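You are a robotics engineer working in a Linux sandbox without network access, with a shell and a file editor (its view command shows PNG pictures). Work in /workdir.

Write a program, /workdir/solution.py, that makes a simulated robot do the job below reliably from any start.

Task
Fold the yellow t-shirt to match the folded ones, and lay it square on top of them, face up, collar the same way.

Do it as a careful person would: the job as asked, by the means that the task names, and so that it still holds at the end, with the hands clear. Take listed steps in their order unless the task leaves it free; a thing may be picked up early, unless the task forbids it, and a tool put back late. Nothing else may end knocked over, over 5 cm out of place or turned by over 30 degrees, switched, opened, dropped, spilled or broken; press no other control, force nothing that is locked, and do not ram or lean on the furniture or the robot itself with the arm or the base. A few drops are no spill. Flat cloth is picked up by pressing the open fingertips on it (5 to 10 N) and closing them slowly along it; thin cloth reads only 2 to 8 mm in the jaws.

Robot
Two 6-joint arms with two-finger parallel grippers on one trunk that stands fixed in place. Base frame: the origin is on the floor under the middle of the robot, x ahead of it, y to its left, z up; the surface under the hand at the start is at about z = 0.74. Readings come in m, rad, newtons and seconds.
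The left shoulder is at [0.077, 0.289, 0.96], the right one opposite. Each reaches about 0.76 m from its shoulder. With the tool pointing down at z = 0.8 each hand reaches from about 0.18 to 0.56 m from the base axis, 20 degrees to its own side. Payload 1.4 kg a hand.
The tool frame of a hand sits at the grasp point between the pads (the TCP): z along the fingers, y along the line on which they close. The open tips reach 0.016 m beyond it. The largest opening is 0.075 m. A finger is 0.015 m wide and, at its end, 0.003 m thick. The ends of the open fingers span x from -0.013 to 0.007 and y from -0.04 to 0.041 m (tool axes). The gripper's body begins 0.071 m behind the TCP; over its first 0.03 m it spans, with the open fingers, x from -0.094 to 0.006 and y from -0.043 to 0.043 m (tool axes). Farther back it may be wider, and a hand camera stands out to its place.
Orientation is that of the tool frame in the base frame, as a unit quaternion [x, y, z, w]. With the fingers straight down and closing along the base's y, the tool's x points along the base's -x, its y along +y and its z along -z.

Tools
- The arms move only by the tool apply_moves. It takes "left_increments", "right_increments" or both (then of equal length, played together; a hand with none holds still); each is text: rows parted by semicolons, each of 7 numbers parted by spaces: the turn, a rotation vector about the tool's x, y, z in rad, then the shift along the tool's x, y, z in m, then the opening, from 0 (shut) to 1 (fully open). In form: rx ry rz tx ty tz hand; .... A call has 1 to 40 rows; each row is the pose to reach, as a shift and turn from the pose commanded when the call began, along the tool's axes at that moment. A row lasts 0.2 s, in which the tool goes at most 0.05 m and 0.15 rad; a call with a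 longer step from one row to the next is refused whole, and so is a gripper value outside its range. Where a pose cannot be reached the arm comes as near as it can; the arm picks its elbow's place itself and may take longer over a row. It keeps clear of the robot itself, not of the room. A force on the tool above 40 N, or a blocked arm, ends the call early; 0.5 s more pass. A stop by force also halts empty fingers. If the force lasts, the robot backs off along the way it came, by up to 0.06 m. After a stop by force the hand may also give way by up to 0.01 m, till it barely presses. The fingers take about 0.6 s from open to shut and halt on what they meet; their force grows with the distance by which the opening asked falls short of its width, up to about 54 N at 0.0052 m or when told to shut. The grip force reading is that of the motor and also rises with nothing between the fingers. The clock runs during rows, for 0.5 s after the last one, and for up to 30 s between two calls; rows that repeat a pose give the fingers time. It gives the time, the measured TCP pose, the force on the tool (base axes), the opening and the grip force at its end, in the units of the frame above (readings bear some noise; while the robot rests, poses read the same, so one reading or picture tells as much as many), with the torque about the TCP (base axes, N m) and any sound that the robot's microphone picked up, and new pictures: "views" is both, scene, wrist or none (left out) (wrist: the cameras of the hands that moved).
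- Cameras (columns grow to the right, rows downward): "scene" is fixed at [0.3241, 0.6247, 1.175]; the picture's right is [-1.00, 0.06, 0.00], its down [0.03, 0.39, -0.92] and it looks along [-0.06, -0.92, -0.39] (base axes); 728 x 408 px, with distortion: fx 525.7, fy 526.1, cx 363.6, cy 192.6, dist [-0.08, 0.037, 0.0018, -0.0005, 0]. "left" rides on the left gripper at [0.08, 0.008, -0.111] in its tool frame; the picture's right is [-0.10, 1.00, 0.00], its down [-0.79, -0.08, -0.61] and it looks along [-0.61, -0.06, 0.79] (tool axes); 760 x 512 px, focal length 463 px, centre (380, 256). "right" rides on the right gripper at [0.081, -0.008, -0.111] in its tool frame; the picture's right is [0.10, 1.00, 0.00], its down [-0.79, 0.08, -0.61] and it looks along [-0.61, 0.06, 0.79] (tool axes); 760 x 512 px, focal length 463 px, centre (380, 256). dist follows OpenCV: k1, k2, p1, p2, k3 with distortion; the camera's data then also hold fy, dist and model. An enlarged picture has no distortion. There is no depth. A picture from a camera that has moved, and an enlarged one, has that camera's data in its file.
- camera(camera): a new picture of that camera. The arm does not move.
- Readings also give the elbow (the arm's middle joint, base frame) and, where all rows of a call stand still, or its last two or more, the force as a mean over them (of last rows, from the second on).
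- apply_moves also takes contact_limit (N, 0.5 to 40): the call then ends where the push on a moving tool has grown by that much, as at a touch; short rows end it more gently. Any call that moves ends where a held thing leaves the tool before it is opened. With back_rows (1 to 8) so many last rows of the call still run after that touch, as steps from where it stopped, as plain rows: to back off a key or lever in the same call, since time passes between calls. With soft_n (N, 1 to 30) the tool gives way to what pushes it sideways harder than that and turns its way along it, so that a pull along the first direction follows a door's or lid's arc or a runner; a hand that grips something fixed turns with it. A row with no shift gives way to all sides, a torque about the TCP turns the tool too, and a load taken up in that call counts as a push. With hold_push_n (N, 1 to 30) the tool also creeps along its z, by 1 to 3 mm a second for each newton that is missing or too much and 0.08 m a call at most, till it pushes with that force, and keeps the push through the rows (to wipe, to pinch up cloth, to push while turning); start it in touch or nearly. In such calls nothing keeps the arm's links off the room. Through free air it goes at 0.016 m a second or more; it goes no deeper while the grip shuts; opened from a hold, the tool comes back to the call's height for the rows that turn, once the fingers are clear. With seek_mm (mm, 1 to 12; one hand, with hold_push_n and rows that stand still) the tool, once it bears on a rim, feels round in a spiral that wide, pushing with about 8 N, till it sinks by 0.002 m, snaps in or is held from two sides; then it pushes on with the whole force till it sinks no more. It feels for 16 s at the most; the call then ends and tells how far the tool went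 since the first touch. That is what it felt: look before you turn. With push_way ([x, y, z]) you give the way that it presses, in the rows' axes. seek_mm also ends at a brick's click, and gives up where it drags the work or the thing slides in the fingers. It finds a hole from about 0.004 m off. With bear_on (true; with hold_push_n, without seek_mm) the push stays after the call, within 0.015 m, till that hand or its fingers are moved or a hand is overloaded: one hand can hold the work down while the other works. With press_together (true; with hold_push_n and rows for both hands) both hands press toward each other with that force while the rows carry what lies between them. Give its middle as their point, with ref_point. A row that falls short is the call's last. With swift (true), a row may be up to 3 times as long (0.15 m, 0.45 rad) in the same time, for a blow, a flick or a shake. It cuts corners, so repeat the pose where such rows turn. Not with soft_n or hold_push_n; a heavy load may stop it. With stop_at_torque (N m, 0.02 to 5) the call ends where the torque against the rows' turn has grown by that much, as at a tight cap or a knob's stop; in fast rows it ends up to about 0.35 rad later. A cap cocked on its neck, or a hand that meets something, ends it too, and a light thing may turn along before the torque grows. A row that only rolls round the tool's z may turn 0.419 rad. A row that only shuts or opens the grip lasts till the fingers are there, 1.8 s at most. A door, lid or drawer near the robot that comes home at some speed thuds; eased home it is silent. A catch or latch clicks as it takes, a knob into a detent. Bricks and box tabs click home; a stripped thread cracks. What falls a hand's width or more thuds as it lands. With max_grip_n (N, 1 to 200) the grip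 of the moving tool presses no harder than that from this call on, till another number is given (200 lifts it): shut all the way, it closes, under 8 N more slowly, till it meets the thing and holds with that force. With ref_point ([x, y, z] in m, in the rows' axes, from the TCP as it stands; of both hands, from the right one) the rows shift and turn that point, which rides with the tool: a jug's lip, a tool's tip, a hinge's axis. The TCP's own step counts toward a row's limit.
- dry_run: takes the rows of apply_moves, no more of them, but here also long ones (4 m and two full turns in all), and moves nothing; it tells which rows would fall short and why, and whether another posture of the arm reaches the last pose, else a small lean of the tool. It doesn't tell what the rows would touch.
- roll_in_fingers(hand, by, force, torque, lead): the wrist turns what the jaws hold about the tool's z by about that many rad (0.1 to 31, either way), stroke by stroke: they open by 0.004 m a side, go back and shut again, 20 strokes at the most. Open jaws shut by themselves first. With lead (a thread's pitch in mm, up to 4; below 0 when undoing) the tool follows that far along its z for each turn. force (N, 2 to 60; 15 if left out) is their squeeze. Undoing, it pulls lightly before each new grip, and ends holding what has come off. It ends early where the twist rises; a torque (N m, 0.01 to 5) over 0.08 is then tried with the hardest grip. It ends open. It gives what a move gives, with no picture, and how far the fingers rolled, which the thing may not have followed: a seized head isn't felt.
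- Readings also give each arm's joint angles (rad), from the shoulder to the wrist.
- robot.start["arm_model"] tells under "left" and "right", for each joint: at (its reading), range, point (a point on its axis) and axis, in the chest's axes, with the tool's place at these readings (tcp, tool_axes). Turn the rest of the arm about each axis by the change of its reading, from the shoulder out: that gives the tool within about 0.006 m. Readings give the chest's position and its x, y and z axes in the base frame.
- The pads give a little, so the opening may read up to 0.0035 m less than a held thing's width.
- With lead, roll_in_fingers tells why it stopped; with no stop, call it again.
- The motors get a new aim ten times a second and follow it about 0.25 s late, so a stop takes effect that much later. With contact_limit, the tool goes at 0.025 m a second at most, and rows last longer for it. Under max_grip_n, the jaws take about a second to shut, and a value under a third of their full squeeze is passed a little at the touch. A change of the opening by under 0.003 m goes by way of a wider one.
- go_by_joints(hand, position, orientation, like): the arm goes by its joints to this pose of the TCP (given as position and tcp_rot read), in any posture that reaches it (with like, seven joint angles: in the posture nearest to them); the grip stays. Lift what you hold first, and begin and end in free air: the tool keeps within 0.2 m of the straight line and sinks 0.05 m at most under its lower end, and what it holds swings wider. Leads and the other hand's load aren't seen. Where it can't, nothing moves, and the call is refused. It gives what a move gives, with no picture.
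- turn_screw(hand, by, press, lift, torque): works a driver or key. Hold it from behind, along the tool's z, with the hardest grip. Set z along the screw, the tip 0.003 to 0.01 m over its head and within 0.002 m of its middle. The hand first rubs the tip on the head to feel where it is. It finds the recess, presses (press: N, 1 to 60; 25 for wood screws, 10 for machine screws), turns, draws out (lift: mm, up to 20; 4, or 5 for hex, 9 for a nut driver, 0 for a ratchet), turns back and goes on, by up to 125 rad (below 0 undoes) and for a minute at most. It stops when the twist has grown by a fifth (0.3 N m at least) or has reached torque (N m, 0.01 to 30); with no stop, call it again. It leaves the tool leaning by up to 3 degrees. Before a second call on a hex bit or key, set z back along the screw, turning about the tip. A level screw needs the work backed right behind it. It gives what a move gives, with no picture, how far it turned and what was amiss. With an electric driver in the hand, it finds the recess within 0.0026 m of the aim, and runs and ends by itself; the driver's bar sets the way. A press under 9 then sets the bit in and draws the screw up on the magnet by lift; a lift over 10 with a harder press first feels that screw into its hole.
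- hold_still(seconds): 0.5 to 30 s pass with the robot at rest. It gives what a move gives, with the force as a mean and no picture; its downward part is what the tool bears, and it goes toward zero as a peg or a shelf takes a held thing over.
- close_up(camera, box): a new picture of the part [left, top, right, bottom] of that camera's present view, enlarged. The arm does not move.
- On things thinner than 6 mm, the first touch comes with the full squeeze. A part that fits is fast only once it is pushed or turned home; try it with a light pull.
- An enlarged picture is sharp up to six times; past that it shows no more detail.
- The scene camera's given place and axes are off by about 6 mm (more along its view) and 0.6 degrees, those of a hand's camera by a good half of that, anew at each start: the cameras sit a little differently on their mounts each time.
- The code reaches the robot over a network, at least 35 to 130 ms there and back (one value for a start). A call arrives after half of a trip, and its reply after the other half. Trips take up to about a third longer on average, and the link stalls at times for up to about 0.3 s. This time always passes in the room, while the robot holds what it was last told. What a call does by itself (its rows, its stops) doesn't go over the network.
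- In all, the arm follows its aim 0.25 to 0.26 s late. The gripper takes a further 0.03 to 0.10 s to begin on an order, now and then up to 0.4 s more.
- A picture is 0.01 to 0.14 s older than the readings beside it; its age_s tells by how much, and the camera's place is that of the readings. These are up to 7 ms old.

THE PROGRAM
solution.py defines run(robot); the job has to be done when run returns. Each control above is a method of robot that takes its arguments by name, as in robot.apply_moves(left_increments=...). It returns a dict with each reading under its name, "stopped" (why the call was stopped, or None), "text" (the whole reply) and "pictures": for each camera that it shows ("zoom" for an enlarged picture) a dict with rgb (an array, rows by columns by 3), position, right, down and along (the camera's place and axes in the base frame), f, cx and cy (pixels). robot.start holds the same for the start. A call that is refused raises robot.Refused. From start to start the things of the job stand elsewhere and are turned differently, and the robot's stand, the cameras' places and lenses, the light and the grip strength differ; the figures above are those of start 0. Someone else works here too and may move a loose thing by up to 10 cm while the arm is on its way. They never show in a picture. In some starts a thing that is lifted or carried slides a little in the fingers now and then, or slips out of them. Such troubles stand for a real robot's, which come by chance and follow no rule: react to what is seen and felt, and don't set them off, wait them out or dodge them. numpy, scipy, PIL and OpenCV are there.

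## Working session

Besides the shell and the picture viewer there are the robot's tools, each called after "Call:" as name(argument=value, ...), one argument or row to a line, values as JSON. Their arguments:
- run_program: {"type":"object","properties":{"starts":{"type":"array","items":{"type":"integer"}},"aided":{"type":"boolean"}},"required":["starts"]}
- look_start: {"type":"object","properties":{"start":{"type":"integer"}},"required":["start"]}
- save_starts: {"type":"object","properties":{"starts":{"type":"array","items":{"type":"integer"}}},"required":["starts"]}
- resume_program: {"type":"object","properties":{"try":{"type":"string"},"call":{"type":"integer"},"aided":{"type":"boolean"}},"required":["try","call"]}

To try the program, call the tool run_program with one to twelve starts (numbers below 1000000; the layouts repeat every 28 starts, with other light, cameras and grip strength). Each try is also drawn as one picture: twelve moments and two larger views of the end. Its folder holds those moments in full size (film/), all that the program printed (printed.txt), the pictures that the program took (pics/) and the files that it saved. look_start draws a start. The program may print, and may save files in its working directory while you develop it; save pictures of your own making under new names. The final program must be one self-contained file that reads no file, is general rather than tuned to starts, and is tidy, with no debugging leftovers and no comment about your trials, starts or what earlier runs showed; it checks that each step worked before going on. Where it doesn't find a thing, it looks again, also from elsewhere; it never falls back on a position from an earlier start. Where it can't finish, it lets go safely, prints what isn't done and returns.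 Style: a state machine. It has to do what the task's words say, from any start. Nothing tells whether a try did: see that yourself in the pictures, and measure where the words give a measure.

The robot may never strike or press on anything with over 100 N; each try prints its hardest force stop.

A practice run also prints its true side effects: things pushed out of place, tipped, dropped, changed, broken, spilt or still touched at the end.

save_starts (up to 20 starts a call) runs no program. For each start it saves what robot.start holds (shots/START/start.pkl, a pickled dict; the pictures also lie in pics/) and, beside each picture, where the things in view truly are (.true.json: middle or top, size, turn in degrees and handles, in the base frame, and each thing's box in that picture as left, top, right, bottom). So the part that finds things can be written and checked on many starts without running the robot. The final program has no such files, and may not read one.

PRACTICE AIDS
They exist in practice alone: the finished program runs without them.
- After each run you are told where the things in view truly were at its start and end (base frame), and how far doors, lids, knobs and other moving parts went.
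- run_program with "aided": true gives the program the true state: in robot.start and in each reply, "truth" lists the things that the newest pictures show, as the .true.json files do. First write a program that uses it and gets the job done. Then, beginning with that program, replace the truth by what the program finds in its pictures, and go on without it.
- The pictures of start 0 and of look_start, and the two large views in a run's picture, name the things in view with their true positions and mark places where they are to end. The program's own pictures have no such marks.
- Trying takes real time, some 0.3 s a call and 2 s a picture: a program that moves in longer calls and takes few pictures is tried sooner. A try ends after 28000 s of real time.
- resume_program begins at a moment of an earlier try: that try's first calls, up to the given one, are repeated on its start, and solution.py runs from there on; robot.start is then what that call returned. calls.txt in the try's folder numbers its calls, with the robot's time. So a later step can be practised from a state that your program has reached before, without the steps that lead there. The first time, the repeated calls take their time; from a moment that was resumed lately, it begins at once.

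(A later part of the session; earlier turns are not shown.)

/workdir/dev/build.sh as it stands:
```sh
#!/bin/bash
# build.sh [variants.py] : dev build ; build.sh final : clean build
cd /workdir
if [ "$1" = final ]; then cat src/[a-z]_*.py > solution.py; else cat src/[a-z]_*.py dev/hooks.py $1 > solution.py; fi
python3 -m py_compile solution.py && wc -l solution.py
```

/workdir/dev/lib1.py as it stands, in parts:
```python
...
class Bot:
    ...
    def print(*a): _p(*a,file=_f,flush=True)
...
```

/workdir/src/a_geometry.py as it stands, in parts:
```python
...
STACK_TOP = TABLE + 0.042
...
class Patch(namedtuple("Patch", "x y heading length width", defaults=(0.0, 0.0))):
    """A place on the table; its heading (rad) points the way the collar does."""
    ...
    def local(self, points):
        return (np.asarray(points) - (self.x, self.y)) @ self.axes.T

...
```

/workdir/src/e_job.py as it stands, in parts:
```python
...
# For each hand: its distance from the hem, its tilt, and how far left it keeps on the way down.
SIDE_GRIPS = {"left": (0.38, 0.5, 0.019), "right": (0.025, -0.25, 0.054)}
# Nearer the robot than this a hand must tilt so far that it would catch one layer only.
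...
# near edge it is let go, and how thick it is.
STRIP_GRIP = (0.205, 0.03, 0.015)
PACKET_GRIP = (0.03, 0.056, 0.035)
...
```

Call:
run_program(
  starts=[2389,2394,2400,2401,2406,2402,2396,2395,2392,2390,2405,2387],
  aided=true,
)

```text
start 2389: the program ran to its end; ended at 138 s after 98 calls; force stops 0; side effects: none; picture: runs/024_start2389/film.png
truly, at the start (base frame, m): yellow t-shirt middle [0.434, 0.008, 0.742]; folded teal t-shirt middle [0.337, 0.401, 0.771], turned -71.0 degrees; folded orange t-shirt middle [0.345, 0.411, 0.75], turned -73.0 degrees
truly, at the end (base frame, m): yellow t-shirt middle [0.33, 0.401, 0.795]; folded teal t-shirt middle [0.337, 0.401, 0.771], turned -71.0 degrees; folded orange t-shirt middle [0.345, 0.411, 0.75], turned -73.0 degrees
Done: the shirt lies folded on the stack.

start 2394: the program ran to its end; ended at 143 s after 102 calls; force stops 0; side effects: none; picture: runs/024_start2394/film.png
truly, at the start (base frame, m): yellow t-shirt middle [0.476, -0.121, 0.742]; folded teal t-shirt middle [0.349, 0.253, 0.771], turned -83.0 degrees; folded orange t-shirt middle [0.36, 0.262, 0.75], turned -86.0 degrees
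truly, at the end (base frame, m): yellow t-shirt middle [0.338, 0.257, 0.797]; folded teal t-shirt middle [0.349, 0.253, 0.771], turned -83.0 degrees; folded orange t-shirt middle [0.36, 0.262, 0.75], turned -86.0 degrees
Done: the shirt lies folded on the stack.

start 2400: the program ran to its end; ended at 139 s after 98 calls; force stops 0; side effects: none; picture: runs/024_start2400/film.png
truly, at the start (base frame, m): yellow t-shirt middle [0.44, -0.018, 0.742]; folded teal t-shirt middle [0.425, 0.396, 0.771], turned -69.0 degrees; folded orange t-shirt middle [0.433, 0.405, 0.75], turned -72.0 degrees
truly, at the end (base frame, m): yellow t-shirt middle [0.408, 0.4, 0.798]; folded teal t-shirt middle [0.425, 0.396, 0.771], turned -69.0 degrees; folded orange t-shirt middle [0.433, 0.405, 0.75], turned -72.0 degrees
truly, parts that move: door lever turns from 0 (shut) to 40 (open) degrees: -0 at the start, -0 to -0 on the way, -0 at the end
Done: the shirt lies folded on the stack.

start 2401: the program ran to its end; ended at 140 s after 100 calls; force stops 0; side effects: none; picture: runs/024_start2401/film.png
truly, at the start (base frame, m): yellow t-shirt middle [0.419, -0.007, 0.742]; folded teal t-shirt middle [0.35, 0.392, 0.771], turned -77.0 degrees; folded orange t-shirt middle [0.36, 0.404, 0.75], turned -79.0 degrees
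truly, at the end (base frame, m): yellow t-shirt middle [0.339, 0.387, 0.796]; folded teal t-shirt middle [0.35, 0.392, 0.771], turned -77.0 degrees; folded orange t-shirt middle [0.36, 0.404, 0.75], turned -79.0 degrees
Done: the shirt lies folded on the stack.

start 2406: the program ran to its end; ended at 137 s after 104 calls; force stops 0; side effects: none; picture: runs/024_start2406/film.png
truly, at the start (base frame, m): yellow t-shirt middle [0.411, -0.008, 0.742]; folded teal t-shirt middle [0.335, 0.412, 0.771], turned -97.0 degrees; folded orange t-shirt middle [0.345, 0.408, 0.75], turned -99.0 degrees
truly, at the end (base frame, m): yellow t-shirt middle [0.329, 0.405, 0.797]; folded teal t-shirt middle [0.335, 0.412, 0.771], turned -97.0 degrees; folded orange t-shirt middle [0.345, 0.408, 0.75], turned -100.0 degrees
Done: the shirt lies folded on the stack.

start 2402: the program ran to its end; ended at 141 s after 104 calls; force stops 0; side effects: none; picture: runs/024_start2402/film.png
truly, at the start (base frame, m): yellow t-shirt middle [0.419, -0.009, 0.742]; folded teal t-shirt middle [0.34, 0.403, 0.771], turned -74.0 degrees; folded orange t-shirt middle [0.349, 0.415, 0.75], turned -77.0 degrees
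truly, at the end (base frame, m): yellow t-shirt middle [0.328, 0.4, 0.797]; folded teal t-shirt middle [0.34, 0.403, 0.771], turned -74.0 degrees; folded orange t-shirt middle [0.349, 0.415, 0.75], turned -77.0 degrees
Done: the shirt lies folded on the stack.

start 2396: the program ran to its end; ended at 136 s after 102 calls; force stops 0; side effects: none; picture: runs/024_start2396/film.png
truly, at the start (base frame, m): yellow t-shirt middle [0.446, 0.035, 0.742]; folded teal t-shirt middle [0.284, 0.432, 0.771], turned -88.0 degrees; folded orange t-shirt middle [0.294, 0.437, 0.75], turned -90.0 degrees
truly, at the end (base frame, m): yellow t-shirt middle [0.275, 0.427, 0.797]; folded teal t-shirt middle [0.284, 0.432, 0.771], turned -88.0 degrees; folded orange t-shirt middle [0.294, 0.437, 0.75], turned -90.0 degrees
Done: the shirt lies folded on the stack.

start 2395: the program ran to its end; ended at 141 s after 100 calls; force stops 0; side effects: none; picture: runs/024_start2395/film.png
truly, at the start (base frame, m): yellow t-shirt middle [0.41, 0.037, 0.742]; folded teal t-shirt middle [0.33, 0.395, 0.771], turned -67.0 degrees; folded orange t-shirt middle [0.338, 0.402, 0.75], turned -70.0 degrees
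truly, at the end (base frame, m): yellow t-shirt middle [0.318, 0.39, 0.799]; folded teal t-shirt middle [0.33, 0.395, 0.771], turned -67.0 degrees; folded orange t-shirt middle [0.338, 0.402, 0.75], turned -70.0 degrees
Done: the shirt lies folded on the stack.

start 2392: the program ran to its end; ended at 137 s after 106 calls; force stops 0; side effects: none; picture: runs/024_start2392/film.png
truly, at the start (base frame, m): yellow t-shirt middle [0.418, -0.025, 0.742]; folded teal t-shirt middle [0.397, 0.341, 0.771], turned -77.0 degrees; folded orange t-shirt middle [0.407, 0.353, 0.75], turned -79.0 degrees
truly, at the end (base frame, m): yellow t-shirt middle [0.392, 0.346, 0.798]; folded teal t-shirt middle [0.397, 0.341, 0.771], turned -77.0 degrees; folded orange t-shirt middle [0.407, 0.353, 0.75], turned -79.0 degrees
Done: the shirt lies folded on the stack.

start 2390: the program ran to its end; ended at 141 s after 98 calls; force stops 0; side effects: none; picture: runs/024_start2390/film.png
truly, at the start (base frame, m): yellow t-shirt middle [0.451, 0.027, 0.742]; folded teal t-shirt middle [0.291, 0.37, 0.771], turned -76.0 degrees; folded orange t-shirt middle [0.301, 0.382, 0.75], turned -79.0 degrees
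truly, at the end (base frame, m): yellow t-shirt middle [0.283, 0.37, 0.8]; folded teal t-shirt middle [0.291, 0.37, 0.771], turned -76.0 degrees; folded orange t-shirt middle [0.301, 0.382, 0.75], turned -79.0 degrees
Done: the shirt lies folded on the stack.

start 2405: the program ran to its end; ended at 138 s after 102 calls; force stops 0; side effects: none; picture: runs/024_start2405/film.png
truly, at the start (base frame, m): yellow t-shirt middle [0.489, -0.113, 0.742]; folded teal t-shirt middle [0.387, 0.331, 0.771], turned -92.0 degrees; folded orange t-shirt middle [0.397, 0.332, 0.75], turned -95.0 degrees
truly, at the end (base frame, m): yellow t-shirt middle [0.378, 0.329, 0.798]; folded teal t-shirt middle [0.387, 0.331, 0.771], turned -92.0 degrees; folded orange t-shirt middle [0.397, 0.332, 0.75], turned -95.0 degrees
Done: the shirt lies folded on the stack.

start 2387: the program ran to its end; ended at 137 s after 104 calls; force stops 0; side effects: none; picture: runs/024_start2387/film.png
truly, at the start (base frame, m): yellow t-shirt middle [0.444, 0.011, 0.742]; folded teal t-shirt middle [0.344, 0.402, 0.771], turned -107.0 degrees; folded orange t-shirt middle [0.353, 0.404, 0.75], turned -110.0 degrees
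truly, at the end (base frame, m): yellow t-shirt middle [0.337, 0.394, 0.798]; folded teal t-shirt middle [0.344, 0.402, 0.771], turned -107.0 degrees; folded orange t-shirt middle [0.353, 0.404, 0.75], turned -110.0 degrees
Done: the shirt lies folded on the stack.
```

```bash
cd /workdir; python3 dev/tv.py 024; python3 -c "
import cv2,numpy as np
cv2.imwrite('/workdir/dev/m.png',np.vstack([cv2.imread('/workdir/dev/m.png'),cv2.imread('/workdir/dev/m2.png')]))"; python3 dev/q15.py 024 | cut -c1-175
```

```text
    024_2389  lay 9 W0.170 | u -4 v -1 from right  84 F 9.1 w 5.2/58 > 4.7/57 | stack 0.350 0.391  18.2 | final 0.003 0.001  1.7 L0.213 W0.186 over 1.1 0.49
    024_2392  lay12 W0.165 | u -1 v -2 from right  81 F 8.4 w 5.8/47 > 5.7/47 | stack 0.391 0.337  13.9 | final 0.007 0.005  2.4 L0.209 W0.169 over 0.0 0.66
    024_2387  lay 7 W0.159 | u -2 v -1 from right  79 F 9.2 w 5.8/52 > 5.7/51 | stack 0.330 0.410 -15.8 | final 0.007 -0.013 -4.0 L0.206 W0.166 over 0.2 0.75
    024_2395  lay15 W0.155 | u -3 v  0 from right  78 F 9.8 w 6.3/48 > 5.8/46 | stack 0.320 0.390  23.7 | final 0.001 0.001  4.0 L0.217 W0.167 over 0.0 0.69
    024_2394  lay14 W0.158 | u -6 v  2 from right  81 F 9.1 w 6.0/46 > 5.8/47 | stack 0.348 0.237   5.0 | final 0.002 0.007  0.9 L0.216 W0.168 over 0.1 0.73
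    024_2396  lay16 W0.156 | u -3 v  1 from right  79 F 9.3 w 6.0/50 > 5.8/50 | stack 0.287 0.433   2.1 | final 0.003 -0.007  1.0 L0.217 W0.163 over 0.0 0.70
    024_2400  lay20 W0.163 | u -6 v  2 from right  84 F10.9 w 7.0/35 > 6.3/32 | stack 0.434 0.386  20.1 | final -0.003 0.008  0.6 L0.208 W0.163 over 0.2 0.71
    024_2401  lay21 W0.165 | u-10 v  4 from right  87 F11.0 w 7.2/36 > 6.4/33 | stack 0.352 0.383  13.0 | final 0.000 -0.003  1.3 L0.216 W0.178 over 0.0 0.68
    024_2390  lay10 W0.153 | u -3 v -1 from right  76 F 8.8 w 6.4/44 > 6.3/44 | stack 0.285 0.371  14.6 | final 0.005 0.001 -2.5 L0.214 W0.166 over 0.8 0.63
    024_2405  lay25 W0.158 | u  0 v  0 from right  79 F 7.3 w 6.6/43 > 6.6/42 | stack 0.374 0.340  -1.7 | final 0.002 -0.008 -5.1 L0.205 W0.163 over 0.0 0.70
    024_2406  lay26 W0.152 | u -9 v  3 from right  79 F 8.6 w 6.7/47 > 6.6/46 | stack 0.315 0.420  -4.5 | final 0.010 -0.007 -0.8 L0.213 W0.160 over 0.0 0.75
    024_2402  lay22 W0.151 | u -1 v -4 from right  71 F 9.6 w 7.8/52 > 7.5/52 | stack 0.324 0.402  16.6 | final -0.000 0.002 -2.9 L0.219 W0.156 over 0.0 0.64
```

View /workdir/dev/m.png

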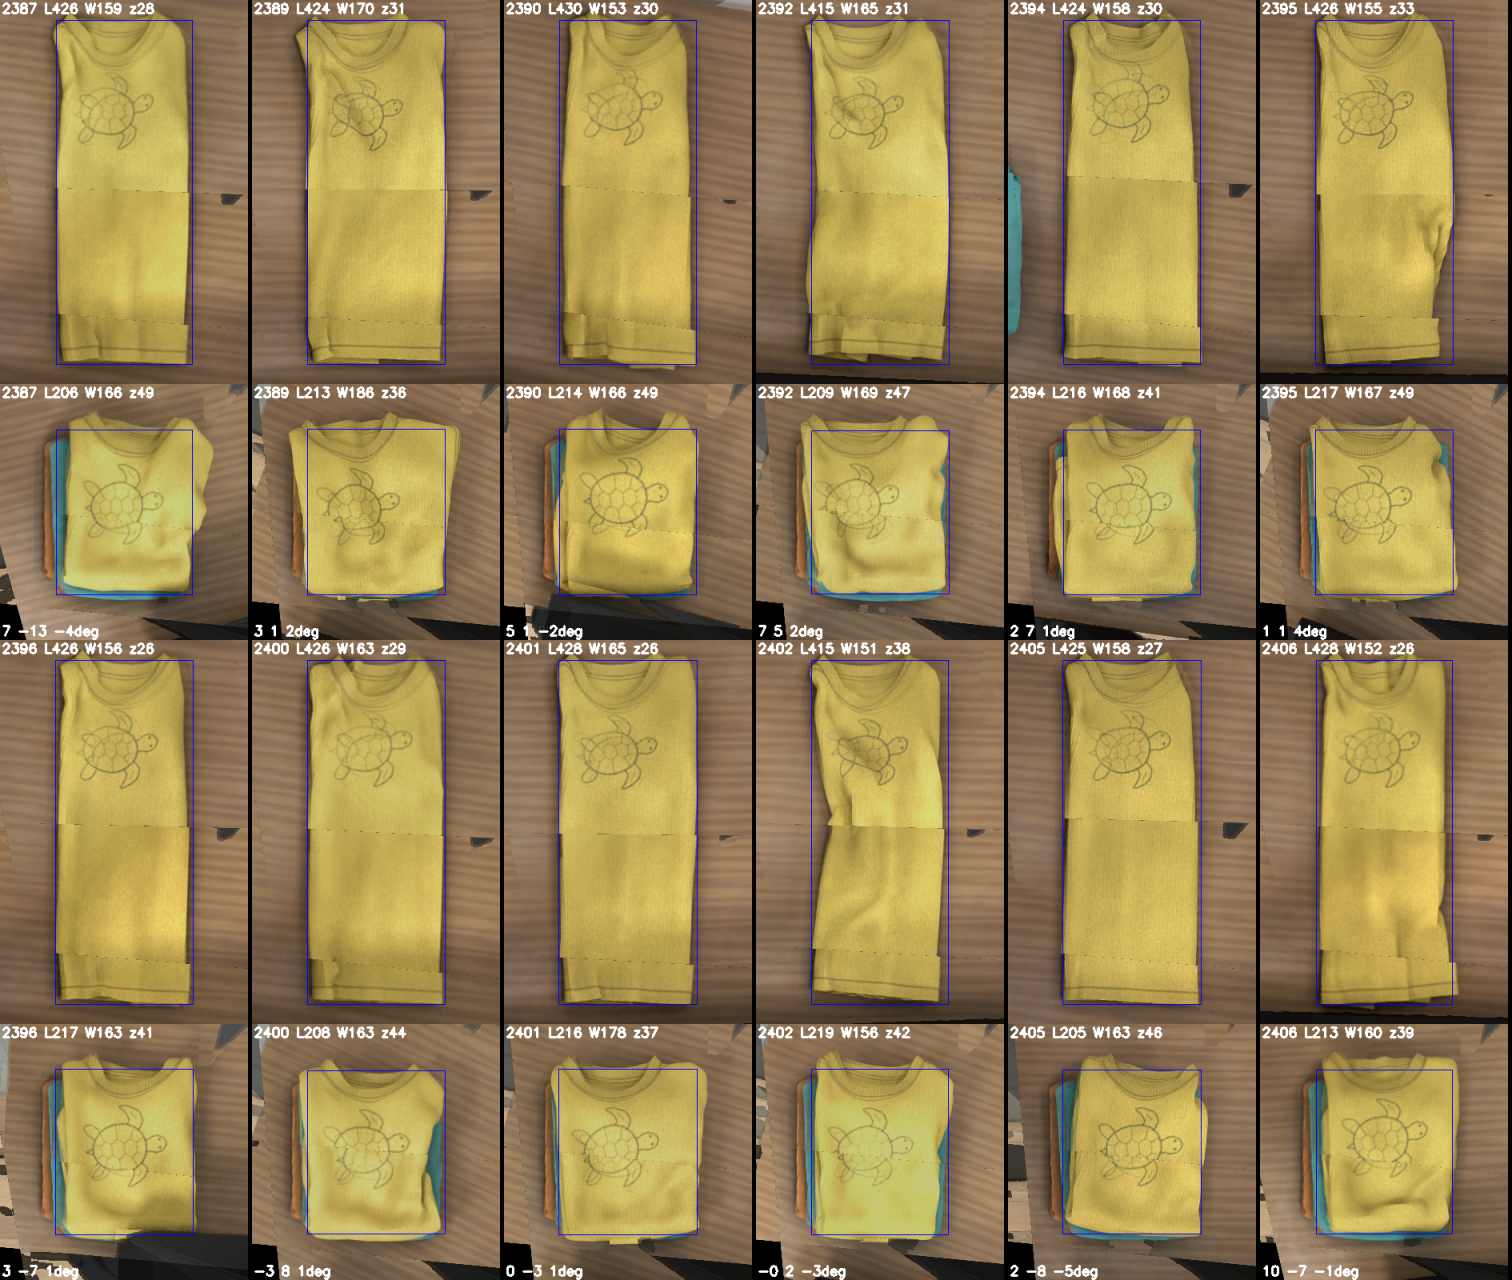

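```bash
cd /workdir && cat > dev/q21.py <<'EOF'
import sys,glob,re,numpy as np
exec(open('/workdir/src/a_geometry.py').read()); A=[]
for d in sorted(glob.glob('/workdir/runs/%s_*'%sys.argv[1])):
    t=open(d+'/out.txt').read(); z=[]
    for k,body in re.findall(r'\[\d+ (\w+/\w+)\][^\n]*\n((?:   [^\n]*\n)*)',t):
        m=re.search(r"truth (\{'centre[^\n]*top_z[^\n]*)",body); s=re.search(r"truth (\{'centre[^\n]*yaw[^\n]*)",body)
        if s: S=eval(s[1])
        if m: T=eval(m[1])
        if m and k in('lay_on_stack/let_go','flatten/travel'): z.append(round((T['top_z']-STACK_TOP)*1000))
    P=Patch(*S['centre'][:2],np.radians(S['yaw']+90)); C=P.local(np.array(T['corners'])[:,:2])*1000; c=P.local(T['centre'][:2])*1000
    C=C[np.lexsort((C[:,1],C[:,0]>0))]; A.append(np.r_[c,C.mean(0),C.ravel()])
    print(d[-4:],z[::2],'middle',c.round(),'corners',C.round().astype(int).tolist())
print(np.mean(A,0).round(),np.std(A,0).round())
EOF
python3 dev/q21.py 024; python3 dev/q21.py 022 | head -6
```

```text
2387 [50, 50, 50, 49] middle [ -4. -10.] corners [[-104, -80], [-94, 78], [66, -109], [111, 67]]
2389 [39, 39, 39, 36] middle [-7.  2.] corners [[-100, -84], [-101, 89], [99, -104], [96, 109]]
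2390 [51, 51, 50, 49] middle [-8.  2.] corners [[-99, -80], [-99, 83], [107, -70], [114, 66]]
2392 [54, 50, 50, 47] middle [-4.  6.] corners [[-97, -82], [-98, 75], [106, -66], [110, 96]]
2394 [42, 42, 42, 41] middle [-10.   5.] corners [[-104, -75], [-113, 81], [108, -72], [106, 79]]
2395 [52, 52, 52, 49] middle [-13.   0.] corners [[-103, -91], [-108, 77], [106, -53], [106, 90]]
2396 [41, 41, 41, 41] middle [-9. -5.] corners [[-106, -87], [-108, 67], [106, -78], [107, 77]]
2400 [45, 45, 45, 44] middle [-14.  10.] corners [[-103, -81], [-113, 78], [98, -66], [97, 93]]
2401 [37, 37, 37, 37] middle [-12.  -2.] corners [[-102, -89], [-116, 74], [94, -90], [104, 90]]
2402 [43, 43, 43, 42] middle [-12.   0.] corners [[-113, -68], [-113, 75], [101, -61], [112, 76]]
2405 [46, 46, 46, 46] middle [-9. -2.] corners [[-111, -80], [-86, 86], [109, -76], [116, 59]]
2406 [40, 40, 39, 39] middle [-5. -8.] corners [[-104, -72], [-108, 59], [112, -89], [114, 76]]
[  -9.   -0.    0.   -0. -104.  -81. -105.   77.  101.  -78.  108.   82.] [ 3.  5.  4.  5.  4.  6.  9.  8. 12. 16.  6. 14.]
2313 [40, 40, 40, 40] middle [-6. -9.] corners [[-104, -81], [-107, 68], [100, -97], [111, 75]]
2314 [51, 51, 51, 50] middle [-4.  4.] corners [[-101, -77], [-94, 82], [117, -38], [103, 85]]
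2315 [49, 49, 49, 47] middle [-8.  5.] corners [[-93, -82], [-105, 77], [103, -63], [110, 75]]
2317 [46, 46, 46, 44] middle [-13.  -5.] corners [[-104, -81], [-105, 80], [93, -84], [109, 66]]
2318 [47, 47, 47, 46] middle [-12.  -4.] corners [[-103, -75], [-100, 78], [98, -79], [105, 72]]
2319 [37, 37, 37, 37] middle [-4. -3.] corners [[-95, -83], [-111, 76], [112, -81], [104, 87]]
```

```bash
cd /workdir && cp -r src old/src_024 && sed -i 's/(0.38, 0.5, 0.019), "right": (0.025, -0.25, 0.054)/(0.38, 0.5, 0.011), "right": (0.025, -0.25, 0.056)/; s/STRIP_GRIP = (0.205, 0.03, 0.015)/STRIP_GRIP = (0.208, 0.033, 0.015)/; s/^PRESS_SPOTS = .*/PRESS_SPOTS = ((-0.066, 0.02), (-0.066, -0.02), (0.02, -0.015), (0.06, -0.015))/' src/e_job.py && dev/build.sh; python3 -c "print([2408+l for l in (0,1,3,4,5,6,8,9,10,13,18,27)])"
```

```text
962 solution.py
[2408, 2409, 2411, 2412, 2413, 2414, 2416, 2417, 2418, 2421, 2426, 2435]
```

Call:
run_program(
  starts=[2408,2409,2411,2412,2413,2414,2416,2417,2418,2421,2426,2435],
  aided=true,
)

```text
start 2408: the program ran to its end; ended at 146 s after 114 calls; force stops 0; side effects: none; picture: runs/025_start2408/film.png
truly, at the start (base frame, m): yellow t-shirt middle [0.452, -0.015, 0.742]; folded teal t-shirt middle [0.319, 0.391, 0.771], turned -85.0 degrees; folded orange t-shirt middle [0.331, 0.399, 0.75], turned -88.0 degrees
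truly, at the end (base frame, m): yellow t-shirt middle [0.312, 0.386, 0.794]; folded teal t-shirt middle [0.319, 0.391, 0.771], turned -85.0 degrees; folded orange t-shirt middle [0.331, 0.399, 0.75], turned -88.0 degrees
Done: the shirt lies folded on the stack.

start 2409: the program ran to its end; ended at 151 s after 116 calls; force stops 0; side effects: none; picture: runs/025_start2409/film.png
truly, at the start (base frame, m): yellow t-shirt middle [0.421, 0.025, 0.742]; folded teal t-shirt middle [0.306, 0.423, 0.771], turned -92.0 degrees; folded orange t-shirt middle [0.316, 0.424, 0.75], turned -95.0 degrees
truly, at the end (base frame, m): yellow t-shirt middle [0.306, 0.411, 0.796]; folded teal t-shirt middle [0.306, 0.423, 0.771], turned -92.0 degrees; folded orange t-shirt middle [0.316, 0.424, 0.75], turned -95.0 degrees
Done: the shirt lies folded on the stack.

start 2411: the program ran to its end; ended at 149 s after 110 calls; force stops 0; side effects: none; picture: runs/025_start2411/film.png
truly, at the start (base frame, m): yellow t-shirt middle [0.428, 0.002, 0.742]; folded teal t-shirt middle [0.454, 0.387, 0.771], turned -79.0 degrees; folded orange t-shirt middle [0.464, 0.399, 0.75], turned -81.0 degrees
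truly, at the end (base frame, m): yellow t-shirt middle [0.456, 0.39, 0.796]; folded teal t-shirt middle [0.454, 0.387, 0.771], turned -79.0 degrees; folded orange t-shirt middle [0.464, 0.399, 0.75], turned -81.0 degrees
Done: the shirt lies folded on the stack.

start 2412: the program ran to its end; ended at 145 s after 110 calls; force stops 0; side effects: none; picture: runs/025_start2412/film.png
truly, at the start (base frame, m): yellow t-shirt middle [0.46, -0.121, 0.742]; folded teal t-shirt middle [0.454, 0.327, 0.771], turned -87.0 degrees; folded orange t-shirt middle [0.464, 0.332, 0.75], turned -90.0 degrees
truly, at the end (base frame, m): yellow t-shirt middle [0.454, 0.334, 0.797]; folded teal t-shirt middle [0.454, 0.327, 0.771], turned -87.0 degrees; folded orange t-shirt middle [0.464, 0.332, 0.75], turned -90.0 degrees; door lever middle [0.772, 0.661, 1.021], turned to -0.0 degrees (shut 0.0, open 40.0)
truly, parts that move: door lever turns from 0 (shut) to 40 (open) degrees: -0 at the start, -0 to -0 on the way, -0 at the end
Done: the shirt lies folded on the stack.

start 2413: the program ran to its end; ended at 145 s after 110 calls; force stops 0; side effects: none; picture: runs/025_start2413/film.png
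truly, at the start (base frame, m): yellow t-shirt middle [0.438, -0.028, 0.742]; folded teal t-shirt middle [0.335, 0.346, 0.771], turned -86.0 degrees; folded orange t-shirt middle [0.347, 0.353, 0.75], turned -89.0 degrees
truly, at the end (base frame, m): yellow t-shirt middle [0.331, 0.347, 0.797]; folded teal t-shirt middle [0.335, 0.346, 0.771], turned -86.0 degrees; folded orange t-shirt middle [0.347, 0.353, 0.75], turned -89.0 degrees
Done: the shirt lies folded on the stack.

start 2414: the program ran to its end; ended at 143 s after 112 calls; force stops 0; side effects: none; picture: runs/025_start2414/film.png
truly, at the start (base frame, m): yellow t-shirt middle [0.431, 0.004, 0.742]; folded teal t-shirt middle [0.404, 0.421, 0.771], turned -95.0 degrees; folded orange t-shirt middle [0.414, 0.419, 0.75], turned -97.0 degrees
truly, at the end (base frame, m): yellow t-shirt middle [0.398, 0.415, 0.794]; folded teal t-shirt middle [0.404, 0.421, 0.771], turned -95.0 degrees; folded orange t-shirt middle [0.414, 0.419, 0.75], turned -97.0 degrees; door lever middle [0.722, 0.761, 1.021], turned to -0.0 degrees (shut 0.0, open 40.0)
truly, parts that move: door lever turns from 0 (shut) to 40 (open) degrees: -0 at the start, -0 to -0 on the way, -0 at the end
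Done: the shirt lies folded on the stack.

start 2416: the program ran to its end; ended at 153 s after 114 calls; force stops 0; side effects: none; picture: runs/025_start2416/film.png
truly, at the start (base frame, m): yellow t-shirt middle [0.429, 0.02, 0.742]; folded teal t-shirt middle [0.385, 0.427, 0.771], turned -83.0 degrees; folded orange t-shirt middle [0.397, 0.437, 0.75], turned -86.0 degrees
truly, at the end (base frame, m): yellow t-shirt middle [0.388, 0.419, 0.795]; folded teal t-shirt middle [0.385, 0.427, 0.771], turned -83.0 degrees; folded orange t-shirt middle [0.397, 0.437, 0.75], turned -86.0 degrees
Done: the shirt lies folded on the stack.

start 2417: the program ran to its end; ended at 205 s after 179 calls; force stops 0; side effects: none; picture: runs/025_start2417/film.png
truly, at the start (base frame, m): yellow t-shirt middle [0.434, 0.008, 0.742]; folded teal t-shirt middle [0.337, 0.401, 0.771], turned -71.0 degrees; folded orange t-shirt middle [0.345, 0.411, 0.75], turned -73.0 degrees
truly, at the end (base frame, m): yellow t-shirt middle [0.341, 0.402, 0.793]; folded teal t-shirt middle [0.337, 0.401, 0.771], turned -71.0 degrees; folded orange t-shirt middle [0.345, 0.411, 0.75], turned -73.0 degrees
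Done: the shirt lies folded on the stack.

start 2418: the program ran to its end; ended at 146 s after 106 calls; force stops 0; side effects: none; picture: runs/025_start2418/film.png
truly, at the start (base frame, m): yellow t-shirt middle [0.451, 0.027, 0.742]; folded teal t-shirt middle [0.291, 0.37, 0.771], turned -76.0 degrees; folded orange t-shirt middle [0.301, 0.382, 0.75], turned -79.0 degrees
truly, at the end (base frame, m): yellow t-shirt middle [0.29, 0.364, 0.796]; folded teal t-shirt middle [0.291, 0.37, 0.771], turned -76.0 degrees; folded orange t-shirt middle [0.301, 0.382, 0.75], turned -79.0 degrees
Done: the shirt lies folded on the stack.

start 2421: the program ran to its end; ended at 146 s after 108 calls; force stops 0; side effects: none; picture: runs/025_start2421/film.png
truly, at the start (base frame, m): yellow t-shirt middle [0.495, -0.024, 0.742]; folded teal t-shirt middle [0.456, 0.348, 0.771], turned -93.0 degrees; folded orange t-shirt middle [0.466, 0.348, 0.75], turned -96.0 degrees
truly, at the end (base frame, m): yellow t-shirt middle [0.451, 0.343, 0.796]; folded teal t-shirt middle [0.456, 0.348, 0.771], turned -93.0 degrees; folded orange t-shirt middle [0.466, 0.348, 0.75], turned -96.0 degrees
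Done: the shirt lies folded on the stack.

start 2426: the program ran to its end; ended at 148 s after 114 calls; force stops 0; side effects: none; picture: runs/025_start2426/film.png
truly, at the start (base frame, m): yellow t-shirt middle [0.471, -0.031, 0.742]; folded teal t-shirt middle [0.385, 0.335, 0.771], turned -74.0 degrees; folded orange t-shirt middle [0.395, 0.347, 0.75], turned -77.0 degrees
truly, at the end (base frame, m): yellow t-shirt middle [0.377, 0.34, 0.796]; folded teal t-shirt middle [0.385, 0.335, 0.771], turned -74.0 degrees; folded orange t-shirt middle [0.395, 0.347, 0.75], turned -77.0 degrees
Done: the shirt lies folded on the stack.

start 2435: the program ran to its end; ended at 144 s after 108 calls; force stops 0; side effects: none; picture: runs/025_start2435/film.png
truly, at the start (base frame, m): yellow t-shirt middle [0.524, -0.087, 0.742]; folded teal t-shirt middle [0.465, 0.321, 0.771], turned -89.0 degrees; folded orange t-shirt middle [0.475, 0.324, 0.75], turned -92.0 degrees
truly, at the end (base frame, m): yellow t-shirt middle [0.457, 0.325, 0.796]; folded teal t-shirt middle [0.465, 0.321, 0.771], turned -89.0 degrees; folded orange t-shirt middle [0.475, 0.324, 0.75], turned -92.0 degrees
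Done: the shirt lies folded on the stack.
```

```bash
cd /workdir && python dev/q15.py 025; python dev/q21.py 025; python dev/tv.py 025; cat runs/025_start2417/out.txt | cut -c1-220 | head -120
```

```text
    025_2408  lay 0 W0.164 | u -0 v -2 from right  80 F 7.0 w 5.6/41 > 5.6/41 | stack 0.311 0.390   5.9 | final 0.004 -0.005 -1.6 L0.211 W0.181 over 0.0 0.80
    025_2435  lay27 W0.155 | u  6 v -2 from right  75 F 9.6 w 5.8/56 > 5.5/54 | stack 0.461 0.324   1.2 | final 0.005 0.006 -3.3 L0.209 W0.170 over 0.4 0.70
    025_2421  lay13 W0.157 | u -1 v  1 from right  80 F 7.9 w 5.9/40 > 5.7/39 | stack 0.438 0.350  -3.0 | final 0.009 -0.005  1.4 L0.212 W0.164 over 0.0 0.75
    025_2409  lay 1 W0.150 | u  4 v  2 from right  77 F 8.7 w 6.1/47 > 6.0/47 | stack 0.287 0.431  -0.0 | final 0.010 -0.014 -3.2 L0.209 W0.159 over 0.0 0.84
    025_2418  lay10 W0.154 | u  2 v  2 from right  79 F 9.5 w 6.1/47 > 6.1/47 | stack 0.285 0.371  14.7 | final 0.010 -0.005 -5.0 L0.210 W0.166 over 1.6 0.73
    025_2417  lay 9 W0.173 | u -2 v  2 from right  88 F 9.9 w 5.9/44 > 6.2/44 | stack 0.351 0.392  18.3 | final 0.016 0.001 15.0 L0.212 W0.202 over 0.0 0.42
    025_2416  lay 8 W0.154 | u  1 v  1 from right  78 F 8.5 w 6.5/48 > 6.3/48 | stack 0.372 0.442   8.9 | final 0.012 -0.008 -1.7 L0.213 W0.169 over 1.2 0.71
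    025_2412  lay 4 W0.159 | u  3 v  1 from right  80 F 8.8 w 6.5/51 > 6.5/49 | stack 0.441 0.328   2.7 | final 0.012 0.008  3.3 L0.208 W0.161 over 0.7 0.63
    025_2426  lay18 W0.158 | u  3 v -1 from right  78 F 7.6 w 7.1/46 > 6.6/45 | stack 0.374 0.340  17.0 | final 0.006 0.010  1.6 L0.210 W0.161 over 0.0 0.73
    025_2414  lay 6 W0.154 | u -1 v -1 from right  76 F 9.8 w 8.3/14 > 8.0/12 | stack 0.399 0.426  -3.4 | final 0.004 -0.008 -3.6 L0.208 W0.172 over 0.0 0.75
    025_2411  lay 3 W0.156 | u  2 v  1 from right  79 F10.8 w 7.3/41 > 6.8/49 | stack 0.442 0.389  12.6 | final 0.009 0.002 -0.6 L0.208 W0.161 over 0.2 0.80
    025_2413  lay 5 W0.155 | u -2 v  0 from right  78 F10.2 w 7.9/36 > 7.5/35 | stack 0.314 0.347   4.6 | final 0.010 0.001  1.2 L0.214 W0.157 over 0.2 0.77
2408 [41, 41, 41, 40, 39] middle [-7. -4.] corners [[-105, -85], [-105, 79], [92, -98], [96, 90]]
2409 [41, 38, 38, 35, 35] middle [  0. -12.] corners [[-99, -81], [-91, 70], [108, -96], [119, 62]]
2411 [46, 45, 45, 40, 37] middle [3. 3.] corners [[-93, -69], [-96, 77], [130, -56], [118, 77]]
2412 [54, 54, 54, 47, 45] middle [0. 7.] corners [[-92, -79], [-96, 81], [130, -41], [112, 85]]
2413 [46, 46, 46, 43, 42] middle [-4.  1.] corners [[-103, -80], [-102, 78], [123, -54], [116, 73]]
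2414 [45, 45, 44, 42, 37] middle [-5. -7.] corners [[-106, -88], [-102, 78], [74, -97], [107, 74]]
2416 [51, 50, 50, 41, 37] middle [ 2. -8.] corners [[-94, -87], [-98, 78], [106, -82], [116, 75]]
2417 [46, 45, 44, 42, 41, 47, 42, 42, 43] middle [ 4. -0.] corners [[-80, -71], [-106, 78], [109, -116], [107, 91]]
2418 [43, 42, 41, 39, 39] middle [-2. -6.] corners [[-95, -80], [-106, 69], [97, -104], [117, 67]]
2421 [44, 42, 39, 36, 34] middle [-5. -5.] corners [[-96, -84], [-106, 66], [114, -77], [111, 84]]
2426 [46, 46, 46, 43, 43] middle [-6.  7.] corners [[-94, -74], [-104, 84], [121, -42], [104, 85]]
2435 [45, 42, 42, 40, 39] middle [-8.  4.] corners [[-98, -72], [-98, 80], [120, -58], [109, 77]]
[  -2.   -2.    6.   -0.  -96.  -79. -101.   76.  110.  -77.  111.   78.] [ 4.  6.  6.  8.  7.  6.  5.  5. 16. 25.  6.  9.]
   truth {'centre': [0.434, 0.008, 0.742], 'corners': [[0.205, 0.178, 0.742], [0.2, -0.155, 0.742], [0.545, -0.246, 0.743], [0.553, 0.258, 0.743]], 'top_z': 0.748}
   truth {'centre': [0.337, 0.401, 0.771], 'yaw': -71.0}
## shirt Patch(0.204 0.015 -2.0deg L0.000 W0.000) [ 0.2 -0.4 -0.9 -2.9 -3.4 -0.6  0.2 -0.1  0.5] [ 0.   0.  -0.3 -0.3  0.4 -0.2 -0.2  0.1 -0. ]
[1 look/travel] t=3.1 real=4 
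   truth {'centre': [0.434, 0.008, 0.742], 'corners': [[0.205, 0.178, 0.742], [0.2, -0.155, 0.742], [0.545, -0.246, 0.743], [0.553, 0.258, 0.743]], 'top_z': 0.748}
   truth {'centre': [0.337, 0.401, 0.771], 'yaw': -71.0}
[2 look/travel] t=6.9 real=4 
   truth {'centre': [0.434, 0.008, 0.742], 'corners': [[0.205, 0.178, 0.742], [0.2, -0.155, 0.742], [0.545, -0.246, 0.743], [0.553, 0.258, 0.743]], 'top_z': 0.748}
   truth {'centre': [0.337, 0.401, 0.771], 'yaw': -71.0}
[3 look/travel] t=9.7 real=5 
   truth {'centre': [0.434, 0.008, 0.742], 'corners': [[0.205, 0.178, 0.742], [0.2, -0.155, 0.742], [0.545, -0.246, 0.743], [0.553, 0.258, 0.743]], 'top_z': 0.748}
   truth {'centre': [0.337, 0.401, 0.771], 'yaw': -71.0}
[4 look/travel] t=13.4 real=5 
   truth {'centre': [0.434, 0.008, 0.742], 'corners': [[0.205, 0.178, 0.742], [0.2, -0.155, 0.742], [0.545, -0.246, 0.743], [0.553, 0.258, 0.743]], 'top_z': 0.748}
[5 look/travel] t=16.5 real=4 
   truth {'centre': [0.434, 0.008, 0.742], 'corners': [[0.205, 0.178, 0.742], [0.2, -0.155, 0.742], [0.545, -0.246, 0.743], [0.553, 0.258, 0.743]], 'top_z': 0.748}
   truth {'centre': [0.337, 0.401, 0.771], 'yaw': -71.0}
## shirt Patch(0.215 0.011 -2.6deg L0.000 W0.000) [-0.2  0.7 -1.2 -4.2 -3.8 -1.8 -1.2  0.7 -0.7] [-1.   1.2 -0.8 -0.6  0.6 -0.7 -0.1 -0.4 -2.6]
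[6 look/travel] t=22.3 real=4 
   truth {'centre': [0.434, 0.008, 0.742], 'corners': [[0.205, 0.178, 0.742], [0.2, -0.155, 0.742], [0.545, -0.246, 0.743], [0.553, 0.258, 0.743]], 'top_z': 0.748}
   truth {'centre': [0.337, 0.401, 0.771], 'yaw': -71.0}
[7 look/travel] t=24.1 real=3 
   truth {'centre': [0.434, 0.008, 0.742], 'corners': [[0.205, 0.178, 0.742], [0.2, -0.155, 0.742], [0.545, -0.246, 0.743], [0.553, 0.258, 0.743]], 'top_z': 0.748}
   truth {'centre': [0.337, 0.401, 0.771], 'yaw': -71.0}
[8 look/travel] t=28.2 real=5 
   truth {'centre': [0.434, 0.008, 0.742], 'corners': [[0.205, 0.178, 0.742], [0.2, -0.155, 0.742], [0.545, -0.246, 0.743], [0.553, 0.258, 0.743]], 'top_z': 0.748}
   truth {'centre': [0.337, 0.401, 0.771], 'yaw': -71.0}
## stack Patch(0.351 0.392 18.3deg L0.207 W0.172) over 0.0 calls [6, 7, 8]
[9 fold_sides/travel] t=33.9 real=7 
   truth {'centre': [0.434, 0.008, 0.742], 'corners': [[0.205, 0.178, 0.742], [0.2, -0.155, 0.742], [0.545, -0.246, 0.743], [0.553, 0.258, 0.743]], 'top_z': 0.748}
   truth {'centre': [0.337, 0.401, 0.771], 'yaw': -71.0}
## moved? shirt False 0.0 0.0
[10 fold_sides/press] t=36.1 real=1 
   l tip [0.598 0.065 0.774] ang [-8. 36. -2.] F [ 1.  -0.5  3. ] w 0.0349 gf 0
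   r tip [0.245 0.083 0.772] ang [-10.  -7.   1.] F [-0.1 -1.6  2.1] w 0.0352 gf 0
   truth {'centre': [0.434, 0.008, 0.742], 'corners': [[0.205, 0.178, 0.742], [0.2, -0.155, 0.742], [0.545, -0.246, 0.743], [0.553, 0.258, 0.743]], 'top_z': 0.748}
   truth {'centre': [0.337, 0.401, 0.771], 'yaw': -71.0}
[11 fold_sides/press] t=38.0 real=22 
   l tip [0.607 0.062 0.743] ang [-9. 34.  0.] F [-10.4   6.3  10. ] w 0.0349 gf 0
   r tip [0.24  0.076 0.739] ang [-12. -12.  -1.] F [-5.4 -7.1 11.8] w 0.0349 gf 0
   truth {'centre': [0.434, 0.008, 0.742], 'corners': [[0.206, 0.178, 0.742], [0.199, -0.154, 0.742], [0.545, -0.246, 0.743], [0.553, 0.257, 0.743]], 'top_z': 0.748}
   truth {'centre': [0.337, 0.401, 0.771], 'yaw': -71.0}
[12 fold_sides/close] t=39.9 real=53 
   l tip [0.607 0.062 0.742] ang [-9. 34.  1.] F [-8.9  5.7 10.5] w 0.0028 gf 59
   r tip [0.24  0.079 0.739] ang [-12. -12.  -1.] F [-3.1 -4.7 11.7] w 0.0029 gf 59
   truth {'centre': [0.434, 0.015, 0.743], 'corners': [[0.205, 0.166, 0.742], [0.198, -0.132, 0.742], [0.542, -0.231, 0.742], [0.556, 0.243, 0.742]], 'top_z': 0.762}
   truth {'centre': [0.337, 0.401, 0.771], 'yaw': -71.0}
[13 fold_sides/close] t=40.6 real=25 
   l tip [0.607 0.062 0.742] ang [-9. 34.  1.] F [-9.1  5.1 11.6] w 0.0028 gf 59
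   r tip [0.24  0.079 0.739] ang [-12. -12.  -1.] F [-2.4 -3.2 11.2] w 0.0029 gf 59
   truth {'centre': [0.434, 0.015, 0.743], 'corners': [[0.205, 0.166, 0.742], [0.198, -0.132, 0.742], [0.542, -0.231, 0.742], [0.556, 0.243, 0.742]], 'top_z': 0.762}
   truth {'centre': [0.337, 0.401, 0.771], 'yaw': -71.0}
[14 fold_sides/carry] t=46.1 real=124 
   l tip [0.596 0.091 1.044] ang [ -6.  50. -23.] F [-10.9   3.8  -7.3] w 0.0028 gf 59
   r tip [0.251 0.151 1.042] ang [ -9. -11.  30.] F [7.9 8.  3.4] w 0.0028 gf 59
   truth {'centre': [0.436, 0.122, 0.936], 'corners': [[0.207, 0.14, 0.839], [0.648, 0.101, 0.939], [0.648, 0.101, 0.939], [0.206, 0.164, 0.968]], 'top_z': 1.057}
   truth {'centre': [0.337, 0.401, 0.771], 'yaw': -71.0}
[15 fold_sides/carry] t=51.5 real=88 
   l tip [0.602 0.106 0.767] ang [-1. 28. -4.] F [-1.1 -0.1  2.2] w 0.0027 gf 59
   r tip [0.243 0.122 0.767] ang [ -2. -11.  10.] F [-4.9 -8.2  0.5] w 0.0027 gf 59
   truth {'centre': [0.433, 0.046, 0.75], 'corners': [[0.209, 0.127, 0.766], [0.205, -0.013, 0.742], [0.619, -0.044, 0.749], [0.631, 0.121, 0.745]], 'top_z': 0.785}
   truth {'centre': [0.337, 0.401, 0.771], 'yaw': -71.0}
[16 fold_sides/let_go] t=53.8 real=31 
   l tip [0.6   0.11  0.827] ang [-3. 30. -3.] F [-1.9 -0.1 -3.8] w 0.0346 gf 0
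   r tip [0.246 0.128 0.827] ang [ -4. -11.  12.] F [-1.  -0.5 -3. ] w 0.0347 gf 0
   truth {'centre': [0.435, 0.049, 0.748], 'corners': [[0.204, -0.013, 0.742], [0.619, -0.047, 0.748], [0.644, 0.115, 0.742], [0.213, 0.14, 0.751]], 'top_z': 0.771}
   truth {'centre': [0.337, 0.401, 0.771], 'yaw': -71.0}
[17 inspect/travel] t=57.2 real=4 
   truth {'centre': [0.435, 0.049, 0.748], 'corners': [[0.204, -0.013, 0.742], [0.619, -0.047, 0.748], [0.644, 0.115, 0.742], [0.213, 0.14, 0.751]], 'top_z': 0.771}
   truth {'centre': [0.337, 0.401, 0.771], 'yaw': -71.0}
[18 look/travel] t=61.2 real=6 
   truth {'centre': [0.435, 0.049, 0.748], 'corners': [[0.204, -0.013, 0.742], [0.619, -0.047, 0.748], [0.644, 0.115, 0.742], [0.213, 0.14, 0.751]], 'top_z': 0.771}
   truth {'centre': [0.337, 0.401, 0.771], 'yaw': -71.0}
[19 look/travel] t=64.0 real=5 
   truth {'centre': [0.435, 0.049, 0.748], 'corners': [[0.204, -0.013, 0.742], [0.619, -0.047, 0.748], [0.644, 0.115, 0.742], [0.213, 0.14, 0.751]], 'top_z': 0.771}
   truth {'centre': [0.337, 0.401, 0.771], 'yaw': -71.0}
[20 look/travel] t=68.1 real=5 
   truth {'centre': [0.435, 0.049, 0.748], 'corners': [[0.204, -0.013, 0.742], [0.619, -0.047, 0.748], [0.644, 0.115, 0.742], [0.213, 0.14, 0.751]], 'top_z': 0.771}
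   truth {'centre': [0.337, 0.401, 0.771], 'yaw': -71.0}
[21 look/travel] t=70.1 real=4 
   truth {'centre': [0.435, 0.049, 0.748], 'corners': [[0.204, -0.013, 0.742], [0.619, -0.047, 0.748], [0.644, 0.115, 0.742], [0.213, 0.14, 0.751]], 'top_z': 0.771}
   truth {'centre': [0.337, 0.401, 0.771], 'yaw': -71.0}
## measure Patch(0.432 0.042 -5.1deg L0.425 W0.173) over 0.2 calls [18, 19, 20, 21]
[22 look/travel] t=73.7 real=5 
   truth {'centre': [0.435, 0.049, 0.748], 'corners': [[0.204, -0.013, 0.742], [0.619, -0.047, 0.748], [0.644, 0.115, 0.742], [0.213, 0.14, 0.751]], 'top_z': 0.771}
   truth {'centre': [0.337, 0.401, 0.771], 'yaw': -71.0}
[23 look/travel] t=75.5 real=4 
   truth {'centre': [0.435, 0.049, 0.748], 'corners': [[0.204, -0.013, 0.742], [0.619, -0.047, 0.748], [0.644, 0.115, 0.742], [0.213, 0.14, 0.751]], 'top_z': 0.771}
   truth {'centre': [0.337, 0.401, 0.771], 'yaw': -71.0}
[24 look/travel] t=79.5 real=5 
   truth {'centre': [0.435, 0.049, 0.748], 'corners': [[0.204, -0.013, 0.742], [0.619, -0.047, 0.748], [0.644, 0.115, 0.742], [0.213, 0.14, 0.751]], 'top_z': 0.771}
   truth {'centre': [0.337, 0.401, 0.771], 'yaw': -71.0}
## moved? stack False 0.0 0.0
[25 lay_on_stack/travel] t=83.7 real=5 
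   truth {'centre': [0.435, 0.049, 0.748], 'corners': [[0.204, -0.013, 0.742], [0.619, -0.047, 0.748], [0.644, 0.115, 0.742], [0.213, 0.14, 0.751]], 'top_z': 0.771}
   truth {'centre': [0.337, 0.401, 0.771], 'yaw': -71.0}
## moved? shirt False 0.0 0.0
[26 lay_on_stack/press] t=85.2 real=1 
   l tip [0.422 0.05  0.776] ang [-96.   0.  -1.] F [-9.   6.7  0.8] w 0.0749 gf 0
   truth {'centre': [0.435, 0.049, 0.748], 'corners': [[0.204, -0.013, 0.742], [0.619, -0.047, 0.748], [0.644, 0.115, 0.742], [0.213, 0.14, 0.751]], 'top_z': 0.771}
   truth {'centre': [0.337, 0.401, 0.771], 'yaw': -71.0}
[27 lay_on_stack/press] t=87.0 real=19 
   l tip [0.431 0.044 0.741] ang [-95.   0.   0.] F [-1.1  1.8  8.3] w 0.0749 gf 0
   truth {'centre': [0.435, 0.049, 0.747], 'corners': [[0.204, -0.013, 0.742], [0.619, -0.048, 0.748], [0.644, 0.115, 0.742], [0.214, 0.139, 0.752]], 'top_z': 0.769}
   truth {'centre': [0.337, 0.401, 0.771], 'yaw': -71.0}
[28 lay_on_stack/close] t=89.6 real=71 
   l tip [0.43  0.044 0.74 ] ang [-95.   0.   0.] F [-4.3  2.6  9.8] w 0.0071 gf 15
   truth {'centre': [0.431, 0.052, 0.748], 'corners': [[0.246, 0.14, 0.747], [0.227, -0.008, 0.748], [0.595, -0.039, 0.753], [0.615, 0.123, 0.742]], 'top_z': 0.78}
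   truth {'centre': [0.337, 0.401, 0.771], 'yaw': -71.0}
[29 lay_on_stack/close] t=90.8 real=44 
   l tip [0.43  0.044 0.74 ] ang [-95.   0.   0.] F [-4.1  2.8  9.9] w 0.0059 gf 44
   truth {'centre': [0.431, 0.052, 0.748], 'corners': [[0.246, 0.14, 0.747], [0.227, -0.008, 0.748], [0.594, -0.038, 0.753], [0.615, 0.123, 0.742]], 'top_z': 0.78}
   truth {'centre': [0.337, 0.401, 0.771], 'yaw': -71.0}
[30 lay_on_stack/carry] t=100.5 real=219 
   l tip [0.287 0.374 0.797] ang [-73.  -1.  -2.] F [ 5.   3.6 -0.8] w 0.0062 gf 44
   truth {'centre': [0.34, 0.407, 0.799], 'corners': [[0.223, 0.443, 0.818], [0.326, 0.301, 0.792], [0.48, 0.369, 0.774], [0.403, 0.521, 0.805]], 'top_z': 0.834}
   truth {'centre': [0.337, 0.401, 0.771], 'yaw': -71.0}
[31 lay_on_stack/let_go] t=102.7 real=51 
   l tip [0.289 0.371 0.88 ] ang [-71.   0.  -0.] F [-1.8  1.  -3.2] w 0.0397 gf 0
   truth {'centre': [0.339, 0.408, 0.798], 'corners': [[0.207, 0.437, 0.798], [0.327, 0.301, 0.792], [0.48, 0.368, 0.773], [0.39, 0.529, 0.785]], 'top_z': 0.828}
```

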